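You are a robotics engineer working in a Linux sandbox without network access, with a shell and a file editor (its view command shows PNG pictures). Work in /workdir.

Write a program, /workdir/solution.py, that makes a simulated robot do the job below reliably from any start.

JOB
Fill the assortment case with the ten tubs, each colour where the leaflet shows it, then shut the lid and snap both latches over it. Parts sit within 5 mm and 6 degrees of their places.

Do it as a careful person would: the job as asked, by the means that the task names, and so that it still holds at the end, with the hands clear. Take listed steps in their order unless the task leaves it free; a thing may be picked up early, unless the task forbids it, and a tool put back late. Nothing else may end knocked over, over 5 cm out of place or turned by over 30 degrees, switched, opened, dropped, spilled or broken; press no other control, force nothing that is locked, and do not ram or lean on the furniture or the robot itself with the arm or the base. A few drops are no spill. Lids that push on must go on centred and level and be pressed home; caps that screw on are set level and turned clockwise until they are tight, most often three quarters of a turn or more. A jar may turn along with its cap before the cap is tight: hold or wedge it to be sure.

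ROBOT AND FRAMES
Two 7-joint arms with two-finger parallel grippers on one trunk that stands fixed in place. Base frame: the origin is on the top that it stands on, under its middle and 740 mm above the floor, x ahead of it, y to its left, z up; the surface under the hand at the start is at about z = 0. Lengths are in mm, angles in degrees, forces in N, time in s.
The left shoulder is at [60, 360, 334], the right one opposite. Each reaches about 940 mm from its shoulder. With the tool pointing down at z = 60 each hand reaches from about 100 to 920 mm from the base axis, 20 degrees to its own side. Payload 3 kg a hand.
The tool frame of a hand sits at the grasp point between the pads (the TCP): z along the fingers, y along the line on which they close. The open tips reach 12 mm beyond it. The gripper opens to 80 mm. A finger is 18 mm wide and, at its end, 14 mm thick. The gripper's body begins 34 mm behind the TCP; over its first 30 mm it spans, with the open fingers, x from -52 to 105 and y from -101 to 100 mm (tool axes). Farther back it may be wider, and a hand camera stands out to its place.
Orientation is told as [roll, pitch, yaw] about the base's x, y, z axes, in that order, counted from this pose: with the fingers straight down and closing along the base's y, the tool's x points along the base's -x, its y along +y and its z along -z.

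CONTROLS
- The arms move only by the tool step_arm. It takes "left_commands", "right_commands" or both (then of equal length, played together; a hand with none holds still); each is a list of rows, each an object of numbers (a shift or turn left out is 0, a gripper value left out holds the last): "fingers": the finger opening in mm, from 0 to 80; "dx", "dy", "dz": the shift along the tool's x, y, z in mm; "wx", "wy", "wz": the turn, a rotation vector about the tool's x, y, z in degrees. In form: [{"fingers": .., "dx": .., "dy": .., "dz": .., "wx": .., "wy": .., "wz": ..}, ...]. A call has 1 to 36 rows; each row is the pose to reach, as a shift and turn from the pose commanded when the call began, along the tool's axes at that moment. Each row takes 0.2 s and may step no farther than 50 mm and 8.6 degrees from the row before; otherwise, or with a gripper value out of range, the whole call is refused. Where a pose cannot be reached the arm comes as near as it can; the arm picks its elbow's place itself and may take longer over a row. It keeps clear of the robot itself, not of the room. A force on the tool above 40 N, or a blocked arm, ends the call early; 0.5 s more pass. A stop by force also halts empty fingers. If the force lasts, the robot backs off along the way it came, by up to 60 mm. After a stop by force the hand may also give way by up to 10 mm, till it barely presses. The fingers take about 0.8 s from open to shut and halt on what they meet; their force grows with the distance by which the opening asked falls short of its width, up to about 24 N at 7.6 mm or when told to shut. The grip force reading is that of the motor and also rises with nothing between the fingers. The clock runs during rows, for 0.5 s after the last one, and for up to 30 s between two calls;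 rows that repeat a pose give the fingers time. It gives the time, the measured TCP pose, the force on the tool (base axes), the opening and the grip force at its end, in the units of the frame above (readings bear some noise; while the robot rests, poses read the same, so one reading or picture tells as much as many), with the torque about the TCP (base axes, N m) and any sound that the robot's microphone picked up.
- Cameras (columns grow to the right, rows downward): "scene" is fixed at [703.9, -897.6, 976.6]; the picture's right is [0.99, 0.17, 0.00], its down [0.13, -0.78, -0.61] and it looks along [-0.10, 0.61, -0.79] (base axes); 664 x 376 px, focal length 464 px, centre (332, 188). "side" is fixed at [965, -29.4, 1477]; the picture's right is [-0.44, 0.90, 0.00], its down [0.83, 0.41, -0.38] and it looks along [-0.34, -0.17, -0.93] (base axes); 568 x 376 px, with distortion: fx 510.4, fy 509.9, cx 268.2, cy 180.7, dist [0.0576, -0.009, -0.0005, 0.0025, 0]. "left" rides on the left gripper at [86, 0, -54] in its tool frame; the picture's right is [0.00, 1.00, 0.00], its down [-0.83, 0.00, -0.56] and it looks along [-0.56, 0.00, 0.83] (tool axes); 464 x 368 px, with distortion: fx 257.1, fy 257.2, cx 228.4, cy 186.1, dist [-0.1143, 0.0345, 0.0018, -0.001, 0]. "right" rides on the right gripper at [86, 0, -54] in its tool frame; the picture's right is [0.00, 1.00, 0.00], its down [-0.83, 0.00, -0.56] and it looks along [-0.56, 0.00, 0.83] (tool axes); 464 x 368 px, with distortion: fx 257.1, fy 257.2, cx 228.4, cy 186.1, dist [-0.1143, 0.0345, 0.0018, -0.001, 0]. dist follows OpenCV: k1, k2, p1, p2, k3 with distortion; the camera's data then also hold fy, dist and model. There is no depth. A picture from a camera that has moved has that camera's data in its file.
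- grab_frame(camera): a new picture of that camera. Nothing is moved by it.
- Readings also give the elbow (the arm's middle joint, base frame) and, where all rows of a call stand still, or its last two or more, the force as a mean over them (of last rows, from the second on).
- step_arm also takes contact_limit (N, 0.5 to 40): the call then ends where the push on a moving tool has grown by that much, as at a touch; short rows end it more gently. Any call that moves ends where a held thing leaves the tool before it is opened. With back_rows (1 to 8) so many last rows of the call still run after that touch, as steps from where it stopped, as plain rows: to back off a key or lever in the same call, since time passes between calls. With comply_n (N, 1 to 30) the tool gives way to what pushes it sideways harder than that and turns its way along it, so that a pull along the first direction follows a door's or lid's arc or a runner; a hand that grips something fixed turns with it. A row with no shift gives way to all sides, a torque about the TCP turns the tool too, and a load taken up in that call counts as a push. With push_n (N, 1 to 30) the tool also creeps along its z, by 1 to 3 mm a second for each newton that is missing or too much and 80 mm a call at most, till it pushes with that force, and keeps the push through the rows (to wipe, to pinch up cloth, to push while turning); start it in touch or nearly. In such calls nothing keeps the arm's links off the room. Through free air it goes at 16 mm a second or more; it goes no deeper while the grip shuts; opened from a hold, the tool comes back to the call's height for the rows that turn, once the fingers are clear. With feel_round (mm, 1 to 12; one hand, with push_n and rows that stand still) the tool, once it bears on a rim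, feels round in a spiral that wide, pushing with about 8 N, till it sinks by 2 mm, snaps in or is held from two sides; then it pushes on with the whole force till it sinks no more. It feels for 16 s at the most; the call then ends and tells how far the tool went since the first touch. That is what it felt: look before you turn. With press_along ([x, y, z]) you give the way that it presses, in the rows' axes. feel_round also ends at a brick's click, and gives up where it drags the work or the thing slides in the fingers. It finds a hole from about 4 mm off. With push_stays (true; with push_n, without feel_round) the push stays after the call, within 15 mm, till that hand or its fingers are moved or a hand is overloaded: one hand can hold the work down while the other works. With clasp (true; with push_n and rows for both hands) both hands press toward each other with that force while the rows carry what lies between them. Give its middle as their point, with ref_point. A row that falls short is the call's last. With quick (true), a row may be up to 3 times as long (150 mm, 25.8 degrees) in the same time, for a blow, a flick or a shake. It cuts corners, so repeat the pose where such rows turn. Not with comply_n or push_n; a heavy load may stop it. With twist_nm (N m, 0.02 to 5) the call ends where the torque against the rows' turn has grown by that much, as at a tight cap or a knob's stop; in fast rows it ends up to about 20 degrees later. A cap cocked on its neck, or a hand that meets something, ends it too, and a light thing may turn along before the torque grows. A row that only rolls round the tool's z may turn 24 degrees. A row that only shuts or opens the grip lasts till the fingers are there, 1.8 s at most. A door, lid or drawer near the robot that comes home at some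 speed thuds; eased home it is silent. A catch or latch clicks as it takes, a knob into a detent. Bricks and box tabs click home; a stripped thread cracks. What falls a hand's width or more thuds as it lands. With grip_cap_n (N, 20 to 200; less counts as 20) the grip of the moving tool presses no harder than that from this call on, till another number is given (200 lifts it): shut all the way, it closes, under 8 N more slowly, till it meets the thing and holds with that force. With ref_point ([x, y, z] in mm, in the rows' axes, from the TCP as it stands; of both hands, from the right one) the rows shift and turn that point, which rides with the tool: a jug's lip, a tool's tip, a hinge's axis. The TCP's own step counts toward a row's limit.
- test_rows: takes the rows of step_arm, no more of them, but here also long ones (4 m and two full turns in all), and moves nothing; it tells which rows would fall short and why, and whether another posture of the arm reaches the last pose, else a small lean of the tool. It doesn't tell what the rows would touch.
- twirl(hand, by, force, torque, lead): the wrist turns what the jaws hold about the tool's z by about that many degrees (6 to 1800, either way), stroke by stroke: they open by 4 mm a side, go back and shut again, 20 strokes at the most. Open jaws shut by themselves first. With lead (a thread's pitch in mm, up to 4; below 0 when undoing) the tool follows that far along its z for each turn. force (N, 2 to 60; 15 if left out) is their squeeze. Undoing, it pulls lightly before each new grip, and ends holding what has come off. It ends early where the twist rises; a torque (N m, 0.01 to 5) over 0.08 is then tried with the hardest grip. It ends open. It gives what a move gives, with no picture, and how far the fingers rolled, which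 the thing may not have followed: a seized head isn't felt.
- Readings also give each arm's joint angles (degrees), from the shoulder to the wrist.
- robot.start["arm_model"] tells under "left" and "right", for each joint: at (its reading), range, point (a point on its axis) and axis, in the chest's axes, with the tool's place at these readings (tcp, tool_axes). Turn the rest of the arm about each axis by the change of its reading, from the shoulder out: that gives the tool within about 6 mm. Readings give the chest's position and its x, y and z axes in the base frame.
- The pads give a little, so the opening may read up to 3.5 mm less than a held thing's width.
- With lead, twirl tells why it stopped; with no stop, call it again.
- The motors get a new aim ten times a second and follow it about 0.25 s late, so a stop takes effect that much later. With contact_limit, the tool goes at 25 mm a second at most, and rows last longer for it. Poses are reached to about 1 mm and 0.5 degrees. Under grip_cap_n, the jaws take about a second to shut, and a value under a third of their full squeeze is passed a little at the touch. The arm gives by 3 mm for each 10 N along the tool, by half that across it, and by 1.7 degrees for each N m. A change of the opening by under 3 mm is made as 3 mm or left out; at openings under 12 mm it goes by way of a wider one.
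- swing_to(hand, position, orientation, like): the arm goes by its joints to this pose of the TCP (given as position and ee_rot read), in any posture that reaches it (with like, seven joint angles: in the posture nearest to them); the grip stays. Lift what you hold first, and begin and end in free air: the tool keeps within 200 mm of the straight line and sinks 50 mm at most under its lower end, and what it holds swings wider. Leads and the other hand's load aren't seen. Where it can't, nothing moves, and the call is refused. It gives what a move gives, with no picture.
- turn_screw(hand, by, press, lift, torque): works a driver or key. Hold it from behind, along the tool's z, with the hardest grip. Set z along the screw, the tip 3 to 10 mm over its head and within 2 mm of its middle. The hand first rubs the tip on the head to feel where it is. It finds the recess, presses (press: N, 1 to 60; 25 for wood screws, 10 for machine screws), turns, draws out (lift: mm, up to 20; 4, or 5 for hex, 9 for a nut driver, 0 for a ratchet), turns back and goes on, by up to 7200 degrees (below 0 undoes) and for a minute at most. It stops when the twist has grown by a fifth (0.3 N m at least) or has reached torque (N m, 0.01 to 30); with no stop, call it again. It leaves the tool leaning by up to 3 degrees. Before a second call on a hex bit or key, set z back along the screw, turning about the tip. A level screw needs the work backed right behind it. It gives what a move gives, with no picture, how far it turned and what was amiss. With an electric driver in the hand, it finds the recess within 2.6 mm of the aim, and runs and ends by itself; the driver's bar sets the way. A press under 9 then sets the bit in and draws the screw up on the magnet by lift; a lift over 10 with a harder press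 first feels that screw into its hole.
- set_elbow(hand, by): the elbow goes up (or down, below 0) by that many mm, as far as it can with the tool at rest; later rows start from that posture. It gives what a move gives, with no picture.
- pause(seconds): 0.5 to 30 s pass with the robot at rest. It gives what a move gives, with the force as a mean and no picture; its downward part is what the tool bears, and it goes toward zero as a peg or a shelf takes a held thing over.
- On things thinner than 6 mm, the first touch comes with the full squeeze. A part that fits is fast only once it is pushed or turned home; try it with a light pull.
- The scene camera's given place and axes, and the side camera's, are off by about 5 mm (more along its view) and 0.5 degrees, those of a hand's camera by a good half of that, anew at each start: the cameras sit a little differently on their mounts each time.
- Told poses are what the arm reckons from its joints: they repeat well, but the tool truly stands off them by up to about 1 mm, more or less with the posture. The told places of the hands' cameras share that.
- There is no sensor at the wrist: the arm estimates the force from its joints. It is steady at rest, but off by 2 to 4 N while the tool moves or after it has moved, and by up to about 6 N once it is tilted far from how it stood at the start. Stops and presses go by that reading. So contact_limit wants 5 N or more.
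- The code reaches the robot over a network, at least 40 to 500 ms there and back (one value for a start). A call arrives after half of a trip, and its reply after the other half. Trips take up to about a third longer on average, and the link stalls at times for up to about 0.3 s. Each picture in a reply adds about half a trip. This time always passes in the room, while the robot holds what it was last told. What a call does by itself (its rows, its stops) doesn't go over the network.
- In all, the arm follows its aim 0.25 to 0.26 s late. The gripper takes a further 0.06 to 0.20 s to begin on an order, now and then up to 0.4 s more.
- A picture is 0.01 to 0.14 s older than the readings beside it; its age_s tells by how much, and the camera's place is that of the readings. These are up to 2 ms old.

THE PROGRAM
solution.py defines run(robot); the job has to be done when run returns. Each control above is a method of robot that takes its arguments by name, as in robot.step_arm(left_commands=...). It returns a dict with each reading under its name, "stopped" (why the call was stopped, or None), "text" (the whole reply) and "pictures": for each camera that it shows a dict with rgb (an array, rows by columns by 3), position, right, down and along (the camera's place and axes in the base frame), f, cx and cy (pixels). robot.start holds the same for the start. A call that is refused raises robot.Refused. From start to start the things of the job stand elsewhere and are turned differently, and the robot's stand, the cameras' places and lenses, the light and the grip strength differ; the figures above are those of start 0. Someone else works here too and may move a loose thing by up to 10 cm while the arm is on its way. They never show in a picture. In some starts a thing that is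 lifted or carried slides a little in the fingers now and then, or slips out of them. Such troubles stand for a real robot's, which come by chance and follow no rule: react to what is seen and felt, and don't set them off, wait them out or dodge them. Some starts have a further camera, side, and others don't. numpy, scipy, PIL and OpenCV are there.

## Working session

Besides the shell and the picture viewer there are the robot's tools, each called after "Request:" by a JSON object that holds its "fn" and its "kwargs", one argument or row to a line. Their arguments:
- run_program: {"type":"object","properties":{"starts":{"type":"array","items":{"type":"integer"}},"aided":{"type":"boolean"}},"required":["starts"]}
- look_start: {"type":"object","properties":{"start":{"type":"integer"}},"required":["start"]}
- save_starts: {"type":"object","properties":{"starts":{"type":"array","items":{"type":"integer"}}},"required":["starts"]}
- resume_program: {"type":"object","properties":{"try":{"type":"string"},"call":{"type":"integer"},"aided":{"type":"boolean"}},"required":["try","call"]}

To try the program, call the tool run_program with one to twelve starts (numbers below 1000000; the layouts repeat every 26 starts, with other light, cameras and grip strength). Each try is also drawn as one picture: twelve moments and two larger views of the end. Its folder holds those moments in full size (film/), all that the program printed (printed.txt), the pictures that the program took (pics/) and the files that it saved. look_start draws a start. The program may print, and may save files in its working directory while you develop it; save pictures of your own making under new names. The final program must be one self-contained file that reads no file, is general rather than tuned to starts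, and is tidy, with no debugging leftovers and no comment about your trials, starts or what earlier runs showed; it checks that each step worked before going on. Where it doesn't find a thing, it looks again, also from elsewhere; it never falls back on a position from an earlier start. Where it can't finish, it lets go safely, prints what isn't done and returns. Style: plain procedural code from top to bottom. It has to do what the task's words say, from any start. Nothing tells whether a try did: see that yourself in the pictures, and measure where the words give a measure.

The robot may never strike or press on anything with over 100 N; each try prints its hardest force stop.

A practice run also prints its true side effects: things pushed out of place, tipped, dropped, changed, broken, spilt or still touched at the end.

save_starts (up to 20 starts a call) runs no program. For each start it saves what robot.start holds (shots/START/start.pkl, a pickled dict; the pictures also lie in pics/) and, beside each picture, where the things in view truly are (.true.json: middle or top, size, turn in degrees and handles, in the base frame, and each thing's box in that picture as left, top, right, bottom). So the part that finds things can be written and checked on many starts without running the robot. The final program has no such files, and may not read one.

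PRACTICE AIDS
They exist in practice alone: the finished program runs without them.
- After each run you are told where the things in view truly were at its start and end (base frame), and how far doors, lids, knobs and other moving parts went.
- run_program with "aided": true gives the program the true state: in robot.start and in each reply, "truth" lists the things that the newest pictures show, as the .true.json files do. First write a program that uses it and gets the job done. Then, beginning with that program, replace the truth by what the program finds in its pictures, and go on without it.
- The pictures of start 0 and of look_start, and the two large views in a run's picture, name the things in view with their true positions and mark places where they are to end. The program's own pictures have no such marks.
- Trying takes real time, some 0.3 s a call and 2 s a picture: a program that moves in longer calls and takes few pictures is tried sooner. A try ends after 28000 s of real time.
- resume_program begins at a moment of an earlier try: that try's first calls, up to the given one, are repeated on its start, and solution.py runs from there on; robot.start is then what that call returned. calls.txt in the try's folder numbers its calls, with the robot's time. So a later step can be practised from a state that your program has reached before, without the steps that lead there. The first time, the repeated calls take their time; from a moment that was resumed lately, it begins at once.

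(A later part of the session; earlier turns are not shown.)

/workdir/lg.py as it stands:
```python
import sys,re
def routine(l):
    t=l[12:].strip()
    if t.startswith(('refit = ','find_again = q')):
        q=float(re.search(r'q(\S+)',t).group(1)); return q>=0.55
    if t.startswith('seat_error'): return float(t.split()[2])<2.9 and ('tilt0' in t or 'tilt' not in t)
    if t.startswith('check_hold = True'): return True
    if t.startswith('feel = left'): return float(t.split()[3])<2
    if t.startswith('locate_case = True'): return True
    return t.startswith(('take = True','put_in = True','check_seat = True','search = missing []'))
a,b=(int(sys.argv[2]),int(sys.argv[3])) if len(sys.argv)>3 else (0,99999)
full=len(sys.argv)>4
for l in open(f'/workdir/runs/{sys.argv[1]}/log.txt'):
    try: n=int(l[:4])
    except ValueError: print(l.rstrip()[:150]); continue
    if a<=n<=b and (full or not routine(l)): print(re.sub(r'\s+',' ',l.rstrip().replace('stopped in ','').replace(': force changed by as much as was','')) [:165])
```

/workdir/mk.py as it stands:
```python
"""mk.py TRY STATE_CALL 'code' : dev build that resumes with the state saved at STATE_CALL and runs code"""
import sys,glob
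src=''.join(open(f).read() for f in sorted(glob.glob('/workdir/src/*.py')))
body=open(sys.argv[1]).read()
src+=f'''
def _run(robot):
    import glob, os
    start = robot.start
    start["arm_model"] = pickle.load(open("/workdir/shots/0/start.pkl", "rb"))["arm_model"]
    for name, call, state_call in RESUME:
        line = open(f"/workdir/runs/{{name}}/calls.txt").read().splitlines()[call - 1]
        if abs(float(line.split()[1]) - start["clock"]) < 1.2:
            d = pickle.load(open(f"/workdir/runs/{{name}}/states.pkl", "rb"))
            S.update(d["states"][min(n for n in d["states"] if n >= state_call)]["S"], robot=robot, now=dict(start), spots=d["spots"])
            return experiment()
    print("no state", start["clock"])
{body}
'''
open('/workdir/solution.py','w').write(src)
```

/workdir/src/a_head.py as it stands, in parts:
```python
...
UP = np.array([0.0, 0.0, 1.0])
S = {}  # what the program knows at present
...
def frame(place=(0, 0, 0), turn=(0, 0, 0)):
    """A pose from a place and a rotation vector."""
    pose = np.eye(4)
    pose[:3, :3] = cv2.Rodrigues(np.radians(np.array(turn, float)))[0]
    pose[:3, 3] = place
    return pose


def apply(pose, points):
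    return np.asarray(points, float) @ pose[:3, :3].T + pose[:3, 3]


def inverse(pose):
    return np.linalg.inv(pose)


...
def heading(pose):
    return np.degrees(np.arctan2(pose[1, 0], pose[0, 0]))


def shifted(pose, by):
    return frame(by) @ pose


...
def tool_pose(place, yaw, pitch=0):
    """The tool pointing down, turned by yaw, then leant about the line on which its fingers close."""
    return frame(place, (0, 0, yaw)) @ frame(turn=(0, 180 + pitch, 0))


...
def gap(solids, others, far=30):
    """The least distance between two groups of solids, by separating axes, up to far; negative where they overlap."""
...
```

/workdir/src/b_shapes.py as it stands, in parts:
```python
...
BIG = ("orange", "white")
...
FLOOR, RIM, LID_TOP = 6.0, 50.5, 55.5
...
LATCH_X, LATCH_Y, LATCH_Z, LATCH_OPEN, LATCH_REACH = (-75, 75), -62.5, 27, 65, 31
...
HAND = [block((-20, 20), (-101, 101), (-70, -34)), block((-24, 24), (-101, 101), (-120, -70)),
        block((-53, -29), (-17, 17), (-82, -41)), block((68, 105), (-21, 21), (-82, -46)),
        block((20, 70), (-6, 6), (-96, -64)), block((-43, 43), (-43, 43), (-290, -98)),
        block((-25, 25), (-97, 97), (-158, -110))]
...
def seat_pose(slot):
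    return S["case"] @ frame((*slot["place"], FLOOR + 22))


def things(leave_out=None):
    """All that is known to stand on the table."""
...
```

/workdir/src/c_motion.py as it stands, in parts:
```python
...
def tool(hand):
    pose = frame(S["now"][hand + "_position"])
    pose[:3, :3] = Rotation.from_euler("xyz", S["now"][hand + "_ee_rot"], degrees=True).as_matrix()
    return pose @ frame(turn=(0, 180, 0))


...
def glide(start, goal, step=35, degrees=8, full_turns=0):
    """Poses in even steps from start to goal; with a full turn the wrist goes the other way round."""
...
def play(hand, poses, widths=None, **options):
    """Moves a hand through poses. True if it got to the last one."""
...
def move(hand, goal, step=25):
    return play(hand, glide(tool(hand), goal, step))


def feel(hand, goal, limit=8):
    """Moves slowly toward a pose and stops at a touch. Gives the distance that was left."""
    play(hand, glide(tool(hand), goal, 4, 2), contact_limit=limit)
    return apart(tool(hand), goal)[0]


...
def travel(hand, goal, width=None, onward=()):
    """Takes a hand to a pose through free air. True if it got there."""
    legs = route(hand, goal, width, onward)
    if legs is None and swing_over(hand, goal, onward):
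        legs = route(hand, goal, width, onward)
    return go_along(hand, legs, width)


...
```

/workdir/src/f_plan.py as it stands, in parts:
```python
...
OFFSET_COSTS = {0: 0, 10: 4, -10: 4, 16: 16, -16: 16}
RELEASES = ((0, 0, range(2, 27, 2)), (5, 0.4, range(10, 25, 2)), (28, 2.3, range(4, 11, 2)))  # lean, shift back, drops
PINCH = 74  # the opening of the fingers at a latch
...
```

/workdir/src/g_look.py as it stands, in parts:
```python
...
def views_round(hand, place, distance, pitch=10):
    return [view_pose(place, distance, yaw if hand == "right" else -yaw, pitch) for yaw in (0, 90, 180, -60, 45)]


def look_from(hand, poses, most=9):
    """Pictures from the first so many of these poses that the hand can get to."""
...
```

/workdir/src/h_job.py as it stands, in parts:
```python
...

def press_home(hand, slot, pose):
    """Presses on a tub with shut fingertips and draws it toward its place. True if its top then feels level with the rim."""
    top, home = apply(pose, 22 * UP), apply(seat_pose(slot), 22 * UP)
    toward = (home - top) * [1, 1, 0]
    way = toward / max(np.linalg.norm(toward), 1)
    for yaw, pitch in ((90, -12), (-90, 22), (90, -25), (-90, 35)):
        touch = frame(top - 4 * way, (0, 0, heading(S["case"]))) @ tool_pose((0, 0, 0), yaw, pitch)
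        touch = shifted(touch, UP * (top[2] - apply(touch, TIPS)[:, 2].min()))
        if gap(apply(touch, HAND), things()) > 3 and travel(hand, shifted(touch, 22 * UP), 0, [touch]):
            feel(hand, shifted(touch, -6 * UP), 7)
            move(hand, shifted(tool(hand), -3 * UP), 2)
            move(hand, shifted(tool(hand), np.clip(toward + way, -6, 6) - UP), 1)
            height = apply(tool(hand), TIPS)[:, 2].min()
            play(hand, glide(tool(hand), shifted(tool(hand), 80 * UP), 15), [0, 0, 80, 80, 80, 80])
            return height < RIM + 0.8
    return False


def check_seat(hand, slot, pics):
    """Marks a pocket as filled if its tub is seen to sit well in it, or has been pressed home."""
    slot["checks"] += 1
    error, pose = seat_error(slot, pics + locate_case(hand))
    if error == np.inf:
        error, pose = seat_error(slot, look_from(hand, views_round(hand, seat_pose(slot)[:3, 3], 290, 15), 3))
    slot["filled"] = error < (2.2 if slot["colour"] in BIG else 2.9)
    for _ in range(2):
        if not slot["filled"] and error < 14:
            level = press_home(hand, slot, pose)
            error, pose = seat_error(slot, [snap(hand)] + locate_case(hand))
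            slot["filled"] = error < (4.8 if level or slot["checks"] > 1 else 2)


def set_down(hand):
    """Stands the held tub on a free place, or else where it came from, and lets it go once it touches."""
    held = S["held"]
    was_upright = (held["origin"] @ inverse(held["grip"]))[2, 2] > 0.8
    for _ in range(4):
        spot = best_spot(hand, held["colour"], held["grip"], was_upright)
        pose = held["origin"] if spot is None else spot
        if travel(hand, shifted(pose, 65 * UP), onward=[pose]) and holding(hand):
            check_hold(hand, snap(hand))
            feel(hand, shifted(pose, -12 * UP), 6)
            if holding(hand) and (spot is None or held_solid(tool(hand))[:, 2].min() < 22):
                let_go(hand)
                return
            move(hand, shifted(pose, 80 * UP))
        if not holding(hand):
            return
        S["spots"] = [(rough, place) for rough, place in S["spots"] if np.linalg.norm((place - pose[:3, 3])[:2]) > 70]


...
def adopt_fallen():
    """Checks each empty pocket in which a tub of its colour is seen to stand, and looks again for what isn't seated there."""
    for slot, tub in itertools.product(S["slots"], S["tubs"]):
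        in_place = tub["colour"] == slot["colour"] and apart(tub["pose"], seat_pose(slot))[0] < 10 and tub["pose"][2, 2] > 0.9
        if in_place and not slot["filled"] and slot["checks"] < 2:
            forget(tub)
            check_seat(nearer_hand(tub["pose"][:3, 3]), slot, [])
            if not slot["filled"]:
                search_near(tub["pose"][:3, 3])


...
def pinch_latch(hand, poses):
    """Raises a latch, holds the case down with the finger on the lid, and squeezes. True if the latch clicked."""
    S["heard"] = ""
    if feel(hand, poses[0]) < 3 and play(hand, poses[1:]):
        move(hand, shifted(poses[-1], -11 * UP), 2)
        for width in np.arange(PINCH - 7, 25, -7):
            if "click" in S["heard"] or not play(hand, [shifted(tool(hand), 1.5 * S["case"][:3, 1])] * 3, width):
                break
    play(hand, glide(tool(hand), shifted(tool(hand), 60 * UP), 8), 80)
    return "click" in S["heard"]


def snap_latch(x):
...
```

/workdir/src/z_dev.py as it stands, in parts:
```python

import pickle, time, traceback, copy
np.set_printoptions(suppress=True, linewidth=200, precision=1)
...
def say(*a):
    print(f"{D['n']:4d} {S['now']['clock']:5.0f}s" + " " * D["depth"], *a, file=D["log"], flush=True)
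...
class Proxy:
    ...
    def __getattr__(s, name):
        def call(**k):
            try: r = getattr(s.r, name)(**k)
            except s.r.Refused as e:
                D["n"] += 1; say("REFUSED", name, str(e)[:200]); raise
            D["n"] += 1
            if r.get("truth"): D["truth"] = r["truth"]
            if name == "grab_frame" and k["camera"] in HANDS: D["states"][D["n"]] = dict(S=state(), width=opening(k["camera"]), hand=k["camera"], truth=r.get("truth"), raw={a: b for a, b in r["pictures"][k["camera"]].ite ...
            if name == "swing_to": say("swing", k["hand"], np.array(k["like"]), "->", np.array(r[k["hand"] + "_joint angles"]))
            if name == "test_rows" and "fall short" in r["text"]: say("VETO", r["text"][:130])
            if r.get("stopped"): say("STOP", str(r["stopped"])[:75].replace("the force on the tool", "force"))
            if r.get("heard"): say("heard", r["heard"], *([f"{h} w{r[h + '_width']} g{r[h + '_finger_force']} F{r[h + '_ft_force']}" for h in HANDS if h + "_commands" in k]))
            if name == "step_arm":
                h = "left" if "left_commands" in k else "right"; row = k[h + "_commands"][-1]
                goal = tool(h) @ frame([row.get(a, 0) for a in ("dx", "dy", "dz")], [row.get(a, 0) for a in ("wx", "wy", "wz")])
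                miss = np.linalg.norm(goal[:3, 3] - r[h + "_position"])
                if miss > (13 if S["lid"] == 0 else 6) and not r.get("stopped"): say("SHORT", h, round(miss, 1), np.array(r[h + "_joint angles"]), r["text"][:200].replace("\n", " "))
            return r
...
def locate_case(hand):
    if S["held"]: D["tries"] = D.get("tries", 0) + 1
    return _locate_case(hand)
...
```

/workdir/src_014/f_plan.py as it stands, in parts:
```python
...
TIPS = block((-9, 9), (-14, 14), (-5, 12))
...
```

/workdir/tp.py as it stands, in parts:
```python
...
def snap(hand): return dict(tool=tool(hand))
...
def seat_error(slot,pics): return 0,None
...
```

```bash
cd /workdir
python3 - <<'E'
def sub(p,a,b):
    s=open(p).read(); assert s.count(a)==1,(p,a,s.count(a)); open(p,'w').write(s.replace(a,b))
sub('src/f_plan.py','(5, 0.4, range(10, 25, 2))','(2.5, 0, range(12, 27, 2))')
s=open('src/h_job.py').read()
sub('src/h_job.py',s[s.index('def press_home('):s.index('def set_down(')],'''def press_home(hand, slot, pose):
    """Presses on a tub with shut fingertips and works its foot toward its place. True if it then feels level with the rim."""
    top, toward = apply(pose, 22 * UP), (apply(seat_pose(slot), -22 * UP) - apply(pose, -22 * UP)) * [1, 1, 0]
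    way = toward / max(np.linalg.norm(toward), 1)
    zigzag = [np.clip(toward + 2 * way, -7, 7) * min(n / 6, 1) + np.cross(way, UP) * 3 * np.sin(n * np.pi / 2) for n in range(1, 15)]
    for yaw, pitch in ((90, -12), (-90, 22), (90, -25), (-90, 35)):
        touch = frame(top - 4 * way, (0, 0, heading(S["case"]))) @ tool_pose((0, 0, 0), yaw, pitch)
        touch = shifted(touch, UP * (top[2] - apply(touch, TIPS)[:, 2].min()))
        if gap(apply(touch, HAND), things()) > 3 and travel(hand, shifted(touch, 22 * UP), 0, [touch]):
            feel(hand, shifted(touch, -6 * UP), 7)
            move(hand, shifted(tool(hand), -2 * UP), 1)
            play(hand, [shifted(tool(hand), shift - UP) for shift in zigzag])
            height = apply(tool(hand), TIPS)[:, 2].min()
            play(hand, glide(tool(hand), shifted(tool(hand), 80 * UP), 15), [0, 0, 80, 80, 80, 80])
            return height < RIM + 0.8
    return False


def check_seat(hand, slot, pics):
    """Marks a pocket as filled if its tub is seen to sit well in it, or has been pressed home."""
    slot["checks"] += 1
    error, pose = seat_error(slot, pics + locate_case(hand)) if pics else (np.inf, None)
    if error == np.inf:
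        error, pose = seat_error(slot, locate_case(hand) + look_from(hand, views_round(hand, seat_pose(slot)[:3, 3], 290, 15), 3))
    slot["filled"] = error < (2.2 if slot["colour"] in BIG else 2.9)
    for _ in range(2):
        if not slot["filled"] and error < 14:
            level = press_home(hand, slot, pose)
            error, pose = seat_error(slot, [snap(hand)] + locate_case(hand))
            slot["filled"] = error < (4.8 if level or slot["checks"] > 2 else 2)


''')
sub('src/h_job.py','slot["checks"] < 2','slot["checks"] < 3')
sub('src/h_job.py','''        for width in np.arange(PINCH - 7, 25, -7):''','''        for width in np.arange(PINCH - 3.5, 25, -3.5):''')
sub('src/z_dev.py','''            if name == "step_arm":
''','''            if name == "step_arm" and S["lid"] == 0 and sys._getframe(3).f_code.co_name == "pinch_latch":
                h = "left" if "left_commands" in k else "right"; say("pinch", r[h + "_width"], r[h + "_finger_force"], np.array(r[h + "_ft_force"]) @ S["case"][:3, :3], apply(inverse(S["case"]), r[h + "_position"]))
            if name == "step_arm":
''')
sub('src/z_dev.py','import pickle, time,','import sys, pickle, time,')
sub('lg.py',"return t.startswith(('take = True',","return t.startswith(('pinch ','take = True',")
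E
cat > ex3.py <<'E'
RESUME=[("030_start68",137,137),("030_start66",413,416),("030_start62",374,377)]
def experiment():
    if S["lid"]==0:
        for x in LATCH_X: snap_latch(x)
    else:
        slot=[s for s in S["slots"] if s["colour"]=="white"][0]
        check_seat("right",slot,[])
E
python3 mk.py ex3.py
```

```text
(no output)
```

Request:
{"fn": "resume_program", "kwargs": {
  "try": "030_start68",
  "call": 137,
  "aided": true
}}

```text
start 68: the program ran to its end; ended at 232 s after 21 calls; force stops 0; side effects: none; picture: runs/031_start68/film.png
truly, at the start (base frame, mm): assortment case middle [459.0, -211.0, 26.0], turned 168.0 degrees; red tub middle [558.0, -370.0, 22.0], turned -99.0 degrees; yellow tub middle [459.0, -645.0, 22.0], turned -110.0 degrees; yellow tub middle [518.0, 122.0, 34.0], turned 90.0 degrees; green tub middle [518.0, -428.0, 34.0], turned 90.0 degrees; white tub middle [393.0, 119.0, 34.0], turned 44.0 degrees; orange tub middle [439.0, -465.0, 34.0], turned -84.0 degrees; blue tub middle [526.0, -545.0, 34.0], turned 148.0 degrees; green tub middle [522.0, -44.0, 34.0], turned -110.0 degrees; blue tub middle [412.0, -3.0, 34.0], turned 90.0 degrees; red tub middle [518.0, 50.0, 34.0], turned 90.0 degrees; left case latch middle [549.0, -153.0, 35.0], turned to 65.0 degrees (shut 0.0, open 65.0); case lid middle [441.0, -293.0, 113.0], turned to 108.0 degrees (shut 0.0, open 108.0); left tub board middle [470.0, -500.0, 6.0], turned 90.0 degrees; right case latch middle [402.0, -121.0, 35.0], turned to 65.0 degrees (shut 0.0, open 65.0); right tub board middle [470.0, 50.0, 6.0], turned 90.0 degrees
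truly, at the end (base frame, mm): assortment case middle [459.0, -211.0, 26.0], turned 168.0 degrees; red tub middle [558.0, -370.0, 22.0], turned -99.0 degrees; yellow tub middle [459.0, -645.0, 22.0], turned -110.0 degrees; yellow tub middle [518.0, 122.0, 34.0], turned 90.0 degrees; green tub middle [518.0, -428.0, 34.0], turned 90.0 degrees; white tub middle [385.0, -167.0, 28.0], turned -12.0 degrees; orange tub middle [533.0, -258.0, 28.0], turned -12.0 degrees; blue tub middle [526.0, -545.0, 34.0], turned 148.0 degrees; green tub middle [522.0, -44.0, 34.0], turned -110.0 degrees; blue tub middle [412.0, -3.0, 34.0], turned 90.0 degrees; red tub middle [518.0, 50.0, 34.0], turned 90.0 degrees; case lid middle [441.0, -293.0, 113.0], turned to 108.0 degrees (shut 0.0, open 108.0); left case latch middle [549.0, -153.0, 35.0], turned to 65.0 degrees (shut 0.0, open 65.0); right case latch middle [402.0, -121.0, 35.0], turned to 65.0 degrees (shut 0.0, open 65.0); left tub board middle [470.0, -500.0, 6.0], turned 90.0 degrees; blue cloth middle [464.0, 482.0, 20.0], its own corners [[459.0, 362.0, 1.0], [421.0, 474.0, 3.0], [542.0, 540.0, 1.0], [520.0, 415.0, 1.0]], 29% lying open
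truly, parts that move: left case latch turns from 0 (shut) to 65 (open) degrees: 65 at the start, 65 to 65 on the way, 65 at the end; case lid turns from 0 (shut) to 108 (open) degrees: 108 at the start, 108 to 108 on the way, 108 at the end; right case latch turns from 0 (shut) to 65 (open) degrees: 65 at the start, 65 to 65 on the way, 65 at the end
```

Request:
{"fn": "resume_program", "kwargs": {
  "try": "030_start66",
  "call": 413,
  "aided": true
}}

```text
start 66: the program ran to its end; ended at 696 s after 34 calls; force stops 2, the hardest at 63 N; side effects: none; picture: runs/032_start66/film.png
truly, at the start (base frame, mm): assortment case middle [433.0, -234.0, 26.0], turned 86.0 degrees; red tub middle [554.0, -353.0, 22.0], turned -71.0 degrees; yellow tub middle [502.0, -513.0, 34.0], turned 93.0 degrees; yellow tub middle [488.0, 171.0, 30.0], turned -173.0 degrees; green tub middle [485.0, -457.0, 34.0], turned -96.0 degrees; white tub middle [383.0, 86.0, 34.0], turned 49.0 degrees; orange tub middle [422.0, -545.0, 34.0], turned 90.0 degrees; blue tub middle [523.0, -643.0, 22.0], turned -156.0 degrees; green tub middle [518.0, -22.0, 34.0], turned 90.0 degrees; blue tub middle [423.0, -72.0, 27.0], turned -91.0 degrees; red tub middle [478.0, 49.0, 34.0], turned -126.0 degrees; right case latch middle [513.0, -164.0, 35.0], turned to 65.0 degrees (shut 0.0, open 65.0); right tub board middle [470.0, 50.0, 6.0], turned 90.0 degrees; case lid middle [349.0, -228.0, 113.0], turned to 108.0 degrees (shut 0.0, open 108.0); left case latch middle [503.0, -313.0, 35.0], turned to 65.0 degrees (shut 0.0, open 65.0); left tub board middle [470.0, -500.0, 6.0], turned 90.0 degrees
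truly, at the end (base frame, mm): assortment case middle [432.0, -234.0, 26.0], turned 87.0 degrees; red tub middle [452.0, -338.0, 28.0], turned -93.0 degrees; yellow tub middle [452.0, -296.0, 28.0], turned 87.0 degrees; yellow tub middle [456.0, -255.0, 28.0], turned -93.0 degrees; green tub middle [403.0, -210.0, 28.0], turned -93.0 degrees; white tub middle [461.0, -153.0, 28.0], turned 88.0 degrees; orange tub middle [396.0, -314.0, 28.0], turned 86.0 degrees; blue tub middle [400.0, -251.0, 28.0], turned -93.0 degrees; green tub middle [458.0, -214.0, 28.0], turned 87.0 degrees; blue tub middle [404.0, -169.0, 28.0], turned -93.0 degrees; red tub middle [406.0, -129.0, 28.0], turned -92.0 degrees; right case latch middle [494.0, -162.0, 45.0], turned to -0.0 degrees (shut 0.0, open 65.0); case lid middle [431.0, -233.0, 53.0], turned to -0.0 degrees (shut 0.0, open 108.0); left case latch middle [486.0, -312.0, 45.0], turned to -0.0 degrees (shut 0.0, open 65.0); right tub board middle [470.0, 50.0, 6.0], turned 90.0 degrees; assortment leaflet middle [190.0, 62.0, 133.0], turned 94.0 degrees
truly, parts that move: right case latch turns from 0 (shut) to 65 (open) degrees: 65 at the start, -0 to 65 on the way, -0 at the end; case lid turns from 0 (shut) to 108 (open) degrees: 108 at the start, -0 to 108 on the way, -0 at the end; left case latch turns from 0 (shut) to 65 (open) degrees: 65 at the start, -0 to 65 on the way, -0 at the end
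```

```bash
cd /workdir && for d in $(ls -d runs/03[1-9]_*); do echo == $d; sed -E 's/ +/ /g' $d/log.txt | cut -c1-120; done
```

```text
== runs/031_start68
 2 205s locate_case = True q0.90 case [ 459. -214.] 167.5 err[-0.7 0.2] -0.5
 11 217s seat_error = 4.2 white q1.00 top[ 0.2 -0.2 2.3] true[0.8 1.2 2. ] z30 tilt5
 14 220s STOP stopped in row 8 (right hand): force changed by as much as 
 14 222s feel = left 5.6 F[-0.8 1.1 5.9]
 17 230s press_home = True
 21 232s locate_case = True q0.91 case [ 459.2 -214.2] 167.5 err[-0.8 0.4] -0.5
 21 232s seat_error = 0.8 white q0.98 top[-0.4 -0.7 0.1] true[ 0.6 -2. -0. ] z28 tilt0
 21 232s check_seat = True
== runs/032_start66
 3 635s locate_case = True q0.88 case [ 431.6 -232.8] 86.4 err[ 1.1 -1.2] 0.4
 6 643s feel = left 0.8 F[ 1.4 0.1 -0.6]
 7 643s pinch 73.9 0.0 [ 1.4 -1.4 -2.9] [-75.6 -32.9 67.3]
 9 648s STOP stopped in row 2 (right hand): force passed its limit at 46
 9 648s pinch 73.7 0.4 [ 0.7 -0.5 5.6] [-74.6 -32.9 63.7]
 10 649s pinch 79.6 0.1 [-0.2 -1.7 -1.3] [-75.1 -32.3 123.5]
 10 651s pinch_latch = False right
 13 655s locate_case = True q0.84 case [ 430.6 -232.8] 86.7 err[ 1.1 -0.3] 0.7
 16 662s feel = left 0.9 F[ 0.4 -0.1 0.4]
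 17 662s pinch 73.6 0.0 [-0.1 -2.2 -1.3] [-74.9 -31.9 66.7]
 19 667s pinch 71.8 5.4 [-4.3 2.9 29.6] [-75.4 -31.3 64.1]
 20 669s pinch 69.8 10.8 [-5.9 1.4 28.3] [-75.3 -30.4 64.2]
 21 670s heard click right w68.2 g16.4 F[0.8, -5.9, 27.1]
 21 670s pinch 68.2 16.4 [-5.8 -1.1 27.1] [-75.2 -30.1 64.3]
 22 672s pinch 80.0 0.1 [-0.8 -2.5 -2.4] [-74.7 -26.1 115.8]
 22 674s pinch_latch = True right
 22 674s snap_latch = True
 25 678s locate_case = True q0.59 case [ 431.3 -232.6] 86.4 err[ 1.3 -0.9] 0.4
 28 685s feel = left 0.6 F[ 1.7 0.6 -0.8]
 29 685s pinch 74.0 0.1 [-0.7 -1.7 -0.8] [ 74.9 -31.7 66.7]
 31 690s pinch 72.2 5.8 [-3.4 2.2 24.8] [ 75.6 -31. 64. ]
 32 691s pinch 70.4 12.5 [-3. -0.8 24.1] [ 75.6 -30.3 64.1]
 33 693s STOP stopped in row 2 (right hand): force passed its limit at 63
 33 693s heard click right w60.7 g1.5 F[4.1, 1.0, 0.0]
 33 693s pinch 60.7 1.5 [ 1.3 -4. -0. ] [ 75.9 -32. 64.8]
 34 694s pinch 79.6 0.1 [ 0.4 -1.7 -1.3] [ 75.9 -30.4 124.4]
 34 696s pinch_latch = True right
 34 696s snap_latch = True
```

```bash
cd /workdir && wc -l src/*.py && cat src/h_job.py
```

```text
  112 src/a_head.py
   96 src/b_shapes.py
  234 src/c_motion.py
  267 src/d_vision.py
  223 src/e_find.py
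  226 src/f_plan.py
  128 src/g_look.py
  341 src/h_job.py
  109 src/z_dev.py
 1736 total


# ---------------------------------------------------------------- filling the case

def forget(tub):
    S["tubs"] = [other for other in S["tubs"] if other is not tub]


def holding(hand):
    return bool(S["held"]) and -8 < opening(hand) - S["held"]["width"] < 4


def check_hold(hand, pic):
    """Measures how the tub sits in the fingers. False if it is gone or can't be made out."""
    if not holding(hand):
        return False
    pose, merit = find_held(pic, S["held"]["colour"], S["held"]["grip"])
    if merit > 190:
        S["held"]["grip"] = inverse(pose) @ pic["tool"]
    return merit > 190


def take(plan):
    """Looks at a tub once more from close by, grips it and lifts it. True if it is in the fingers."""
    hand, tub, grip, colour = plan["hand"], plan["tub"], plan["grip"], plan["tub"]["colour"]
    planned = tub["pose"] @ grip
    hover = shifted(planned, plan["back"])
    onward = plan["release"] and [hover, *gates(hand, hover, plan["release"][0]), *plan["release"]]
    if not take_turn(hand) or not any(travel(hand, hover, plan["spread"], [planned, *rest]) for rest in (onward, [])):
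        S["barred"].append((hand, planned))
        S["missed"].append(planned)
        return False
    seen = find_again(unhidden(snap(hand), tub["pose"][:3, 3], things(tub)), tub)
    if seen is None:
        S["missed"].append(planned)
        forget(tub)
        return False
    tub["pose"] = seen
    pose = tub["pose"] @ grip
    cost, back, spread = way_in(tub, grip, plan["width"])
    if cost == np.inf or max(apart(pose, planned)) > 12:
        return False
    play(hand, glide(tool(hand), shifted(pose, back), 15) + glide(shifted(pose, back), shifted(pose, 0.4 * back), 20), spread)
    forget(tub)
    if feel(hand, pose) < 3:
        set_fingers(hand, 0)
        S["held"] = dict(colour=colour, grip=grip, width=plan["width"], origin=pose)
    if not holding(hand):
        S["missed"].append(pose)
        set_fingers(hand, spread)
        S["held"] = None
    move(hand, shifted(tool(hand), back), 12)
    return holding(hand)


def let_go(hand):
    set_fingers(hand, S["held"]["width"] + 16)
    S["held"] = None
    move(hand, shifted(tool(hand), 80 * UP), 15)


def release_for(hand, slot):
    """The tool's poses with the held tub just over the case and at its release, or None."""
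    held = S["held"]
    return best_release(hand, tool(hand), held["colour"], held["grip"], held["width"], slot)[1] if holding(hand) else None


def carry(hand, slot):
    """Takes the held tub to the front of the case, as far as there is a low way."""
    poses = release_for(hand, slot)
    stations = gates(hand, tool(hand), poses[0]) if poses else []
    while stations and holding(hand):
        go_along(hand, route(hand, stations.pop(0), onward=stations + poses))


def put_in(hand, slot):
    """Lowers the held tub into its pocket and lets it go. False if it is still held or was lost on the way."""
    just_located = False
    for _ in range(5):
        poses = release_for(hand, slot)
        if not poses or not travel(hand, poses[0], onward=poses[1:]):
            return False
        pic = snap(hand)
        poses = check_hold(hand, pic) and release_for(hand, slot)
        if not poses:
            return False
        if max(apart(tool(hand), poses[0])) > 14:
            continue
        if just_located or not case_has_moved(pic):
            S["case_seen_by"] = None
            move(hand, poses[0])
            feel(hand, poses[1])
            if holding(hand) and held_solid(tool(hand))[:, 2].min() < RIM - 12:
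                let_go(hand)
                return True
            move(hand, shifted(poses[0], 20 * UP))
        just_located = holding(hand) and bool(locate_case(hand))
    return False


def press_home(hand, slot, pose):
    """Presses on a tub with shut fingertips and works its foot toward its place. True if it then feels level with the rim."""
    top, toward = apply(pose, 22 * UP), (apply(seat_pose(slot), -22 * UP) - apply(pose, -22 * UP)) * [1, 1, 0]
    way = toward / max(np.linalg.norm(toward), 1)
    zigzag = [np.clip(toward + 2 * way, -7, 7) * min(n / 6, 1) + np.cross(way, UP) * 3 * np.sin(n * np.pi / 2) for n in range(1, 15)]
    for yaw, pitch in ((90, -12), (-90, 22), (90, -25), (-90, 35)):
        touch = frame(top - 4 * way, (0, 0, heading(S["case"]))) @ tool_pose((0, 0, 0), yaw, pitch)
        touch = shifted(touch, UP * (top[2] - apply(touch, TIPS)[:, 2].min()))
        if gap(apply(touch, HAND), things()) > 3 and travel(hand, shifted(touch, 22 * UP), 0, [touch]):
            feel(hand, shifted(touch, -6 * UP), 7)
            move(hand, shifted(tool(hand), -2 * UP), 1)
            play(hand, [shifted(tool(hand), shift - UP) for shift in zigzag])
            height = apply(tool(hand), TIPS)[:, 2].min()
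            play(hand, glide(tool(hand), shifted(tool(hand), 80 * UP), 15), [0, 0, 80, 80, 80, 80])
            return height < RIM + 0.8
    return False


def check_seat(hand, slot, pics):
    """Marks a pocket as filled if its tub is seen to sit well in it, or has been pressed home."""
    slot["checks"] += 1
    error, pose = seat_error(slot, pics + locate_case(hand)) if pics else (np.inf, None)
    if error == np.inf:
        error, pose = seat_error(slot, locate_case(hand) + look_from(hand, views_round(hand, seat_pose(slot)[:3, 3], 290, 15), 3))
    slot["filled"] = error < (2.2 if slot["colour"] in BIG else 2.9)
    for _ in range(2):
        if not slot["filled"] and error < 14:
            level = press_home(hand, slot, pose)
            error, pose = seat_error(slot, [snap(hand)] + locate_case(hand))
            slot["filled"] = error < (4.8 if level or slot["checks"] > 2 else 2)


def set_down(hand):
    """Stands the held tub on a free place, or else where it came from, and lets it go once it touches."""
    held = S["held"]
    was_upright = (held["origin"] @ inverse(held["grip"]))[2, 2] > 0.8
    for _ in range(4):
        spot = best_spot(hand, held["colour"], held["grip"], was_upright)
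        pose = held["origin"] if spot is None else spot
        if travel(hand, shifted(pose, 65 * UP), onward=[pose]) and holding(hand):
            check_hold(hand, snap(hand))
            feel(hand, shifted(pose, -12 * UP), 6)
            if holding(hand) and (spot is None or held_solid(tool(hand))[:, 2].min() < 22):
                let_go(hand)
                return
            move(hand, shifted(pose, 80 * UP))
        if not holding(hand):
            return
        S["spots"] = [(rough, place) for rough, place in S["spots"] if np.linalg.norm((place - pose[:3, 3])[:2]) > 70]


def next_move():
    """The next tub to move: into its pocket, else to a better place, else out of the way of one that can't be had."""
    pairs = open_pairs()
    for slot, tub in pairs:
        if not tub["sure"]:
            return dict(tub=tub)
        plan = plan_move(tub, slot) or S["detours"].count(tub["colour"]) < 7 and plan_move(tub, None)
        if plan:
            return plan
    for _, tub in pairs:
        for other in sorted(S["tubs"], key=lambda other: apart(other["pose"], tub["pose"])[0]):
            plan = other is not tub and apart(other["pose"], tub["pose"])[0] < 130 and plan_move(other, None)
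            if plan:
                return plan
    return None


def move_tub(plan):
    """Carries a plan out. Wherever the tub doesn't end in its pocket, it is looked for again."""
    tub, hand, slot = plan["tub"], plan.get("hand"), plan.get("slot")
    missing, place = len(missing_colours()), tub["pose"][:3, 3]
    if slot and S["case_seen_by"] != hand:
        locate_case(hand)
    if not hand:
        forget(tub)
    elif take(plan):
        if check_hold(hand, snap(hand)) and slot:
            carry(hand, slot)
            if put_in(hand, slot):
                check_seat(hand, slot, [snap(hand)])
        if holding(hand):
            S["detours"].append(tub["colour"])
            set_down(hand)
        place = tool(hand)[:3, 3]
    if holding(S["hand"]):
        return
    S["held"] = None
    if len(missing_colours()) > missing:
        search_near(place)
    if len(missing_colours()) > missing:
        search()


def adopt_fallen():
    """Checks each empty pocket in which a tub of its colour is seen to stand, and looks again for what isn't seated there."""
    for slot, tub in itertools.product(S["slots"], S["tubs"]):
        in_place = tub["colour"] == slot["colour"] and apart(tub["pose"], seat_pose(slot))[0] < 10 and tub["pose"][2, 2] > 0.9
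        if in_place and not slot["filled"] and slot["checks"] < 3:
            forget(tub)
            check_seat(nearer_hand(tub["pose"][:3, 3]), slot, [])
            if not slot["filled"]:
                search_near(tub["pose"][:3, 3])


def all_seated():
    """Looks the filled case over from several sides. A pocket whose tub doesn't sit in it counts as empty again."""
    hand = nearer_hand(S["case"][:3, 3])
    pics = locate_case(hand) + look_from(hand, views_round(hand, apply(S["case"], 40 * UP), 300, 15), 2)
    for slot in S["slots"]:
        if seat_error(slot, pics)[0] > 4.2:
            check_seat(hand, slot, [])
    return all(slot["filled"] for slot in S["slots"])


def fill_case():
    search()
    for _ in range(45):
        adopt_fallen()
        if all(slot["filled"] for slot in S["slots"]) and all_seated():
            return True
        plan = next_move()
        if plan is None:
            S["tubs"], S["barred"] = [], []
            locate_case(nearer_hand(S["case"][:3, 3]))
            search()
            plan = next_move()
        if plan is None:
            return False
        move_tub(plan)
        if S["held"]:
            return False
    return False


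# ---------------------------------------------------------------- the lid and the latches

def lid_height(hand, limit):
    """Feels with the shut fingertips how high the lid's front stands."""
    tips = apply(inverse(S["case"]) @ tool(hand), TIPS)
    touch = shifted(tool(hand), S["case"][:3, :3] @ ((0, -60, LID_TOP) - np.r_[tips[:, 0].mean(), tips[:, 1:].min(0)]))
    play(hand, glide(tool(hand), shifted(touch, 22 * UP), 15), 0)
    feel(hand, shifted(touch, -8 * UP), limit)
    height = LID_TOP + tool(hand)[2, 3] - touch[2, 3]
    move(hand, shifted(touch, 30 * UP))
    return height


def shut_lid():
    for _ in range(6):
        plan = plan_lid()
        plan = plan and locate_case(plan[0]) and plan_lid()
        if not plan:
            continue
        hand, poses, widths = plan
        if not take_turn(hand) or not travel(hand, shifted(poses[0], 50 * UP), widths[0], poses):
            S["barred"].append((hand, poses[0]))
            continue
        if feel(hand, poses[0]) > 3 or not play(hand, poses, widths):
            move(hand, shifted(tool(hand), 70 * UP))
            continue
        front = shifted(tool(hand), -10 * S["case"][:3, 1])
        play(hand, [front, *glide(front, shifted(front, 35 * UP), 15)])
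        height = lid_height(hand, 7)
        if height > LID_TOP + 2:
            height = lid_height(hand, 22)
        move(hand, shifted(tool(hand), 60 * UP))
        if height > LID_TOP - 3.5:
            S["lid"] = 0
            return height < LID_TOP + 3
    return False


def pinch_latch(hand, poses):
    """Raises a latch, holds the case down with the finger on the lid, and squeezes. True if the latch clicked."""
    S["heard"] = ""
    if feel(hand, poses[0]) < 3 and play(hand, poses[1:]):
        move(hand, shifted(poses[-1], -11 * UP), 2)
        for width in np.arange(PINCH - 3.5, 25, -3.5):
            if "click" in S["heard"] or not play(hand, [shifted(tool(hand), 1.5 * S["case"][:3, 1])] * 3, width):
                break
    play(hand, glide(tool(hand), shifted(tool(hand), 60 * UP), 8), 80)
    return "click" in S["heard"]


def snap_latch(x):
    for _ in range(6):
        plan = plan_latch(x)
        plan = plan and locate_case(plan[0]) and plan_latch(x)
        if not plan:
            S["barred"] = []
            continue
        hand, poses = plan
        if not take_turn(hand) or not travel(hand, shifted(poses[0], 45 * UP), PINCH, poses):
            S["barred"].append((hand, poses[0]))
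        elif pinch_latch(hand, poses):
            S["latches"][x] = 0
            return True
    return False


# ---------------------------------------------------------------- the job

def do_job():
    """Gives what was left undone, or None."""
    for hand in reversed(HANDS):
        move(hand, raised(tool(hand), 380))
    if not survey():
        return "nothing was done: the case or the leaflet's plan wasn't found"
    if not fill_case():
        empty = ", ".join(slot["colour"] for slot in S["slots"] if not slot["filled"])
        return f"tubs not seated ({empty}); the lid and the latches are open"
    if not shut_lid():
        return "the lid isn't shut and the latches are open"
    left = [x for x in LATCH_X if not snap_latch(x)]
    return f"{len(left)} of the two latches didn't click" if left else None


def clear_away():
    """Sets down what is still held and takes both hands out of the way."""
    hand = S["hand"]
    if holding(hand):
        feel(hand, shifted(tool(hand), -UP * tool(hand)[2, 3]), 6)
        let_go(hand)
    for hand in (*HANDS, HANDS[0]):
        park(hand)


def run(robot):
    start = robot.start
    chest = frame(start["chest position"])
    chest[:3, :3] = np.transpose(start["chest axes"])
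    S.clear()
    S.update(robot=robot, now=dict(start), chest=chest, hand="right", heard="", grey={}, wood={}, case=None, case_seen_by=None,
             leaflet=None, slots=[], tubs=[], spots=[], held=None, missed=[], barred=[], detours=[], lid=LID_OPEN,
             latches={x: LATCH_OPEN for x in LATCH_X}, eye={hand: np.eye(4) for hand in HANDS})
    S["shoulder"] = {hand: arm(hand, joints(hand))[1][1] for hand in HANDS}
    S["mount"] = {hand: inverse(tool(hand)) @ told_pose(start["pictures"][hand]) for hand in HANDS}
    undone = do_job()
    clear_away()
    print(f"Not done: {undone}." if undone else "Done: ten tubs seated, the lid shut and both latches snapped.")
```

```bash
cd /workdir; cat ex3.py; cat mk.py
```

```text
RESUME=[("030_start68",137,137),("030_start66",413,416),("030_start62",374,377)]
def experiment():
    if S["lid"]==0:
        for x in LATCH_X: snap_latch(x)
    else:
        slot=[s for s in S["slots"] if s["colour"]=="white"][0]
        check_seat("right",slot,[])
"""mk.py TRY STATE_CALL 'code' : dev build that resumes with the state saved at STATE_CALL and runs code"""
import sys,glob
src=''.join(open(f).read() for f in sorted(glob.glob('/workdir/src/*.py')))
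body=open(sys.argv[1]).read()
src+=f'''
def _run(robot):
    import glob, os
    start = robot.start
    start["arm_model"] = pickle.load(open("/workdir/shots/0/start.pkl", "rb"))["arm_model"]
    for name, call, state_call in RESUME:
        line = open(f"/workdir/runs/{{name}}/calls.txt").read().splitlines()[call - 1]
        if abs(float(line.split()[1]) - start["clock"]) < 1.2:
            d = pickle.load(open(f"/workdir/runs/{{name}}/states.pkl", "rb"))
            S.update(d["states"][min(n for n in d["states"] if n >= state_call)]["S"], robot=robot, now=dict(start), spots=d["spots"])
            return experiment()
    print("no state", start["clock"])
{body}
'''
open('/workdir/solution.py','w').write(src)
```

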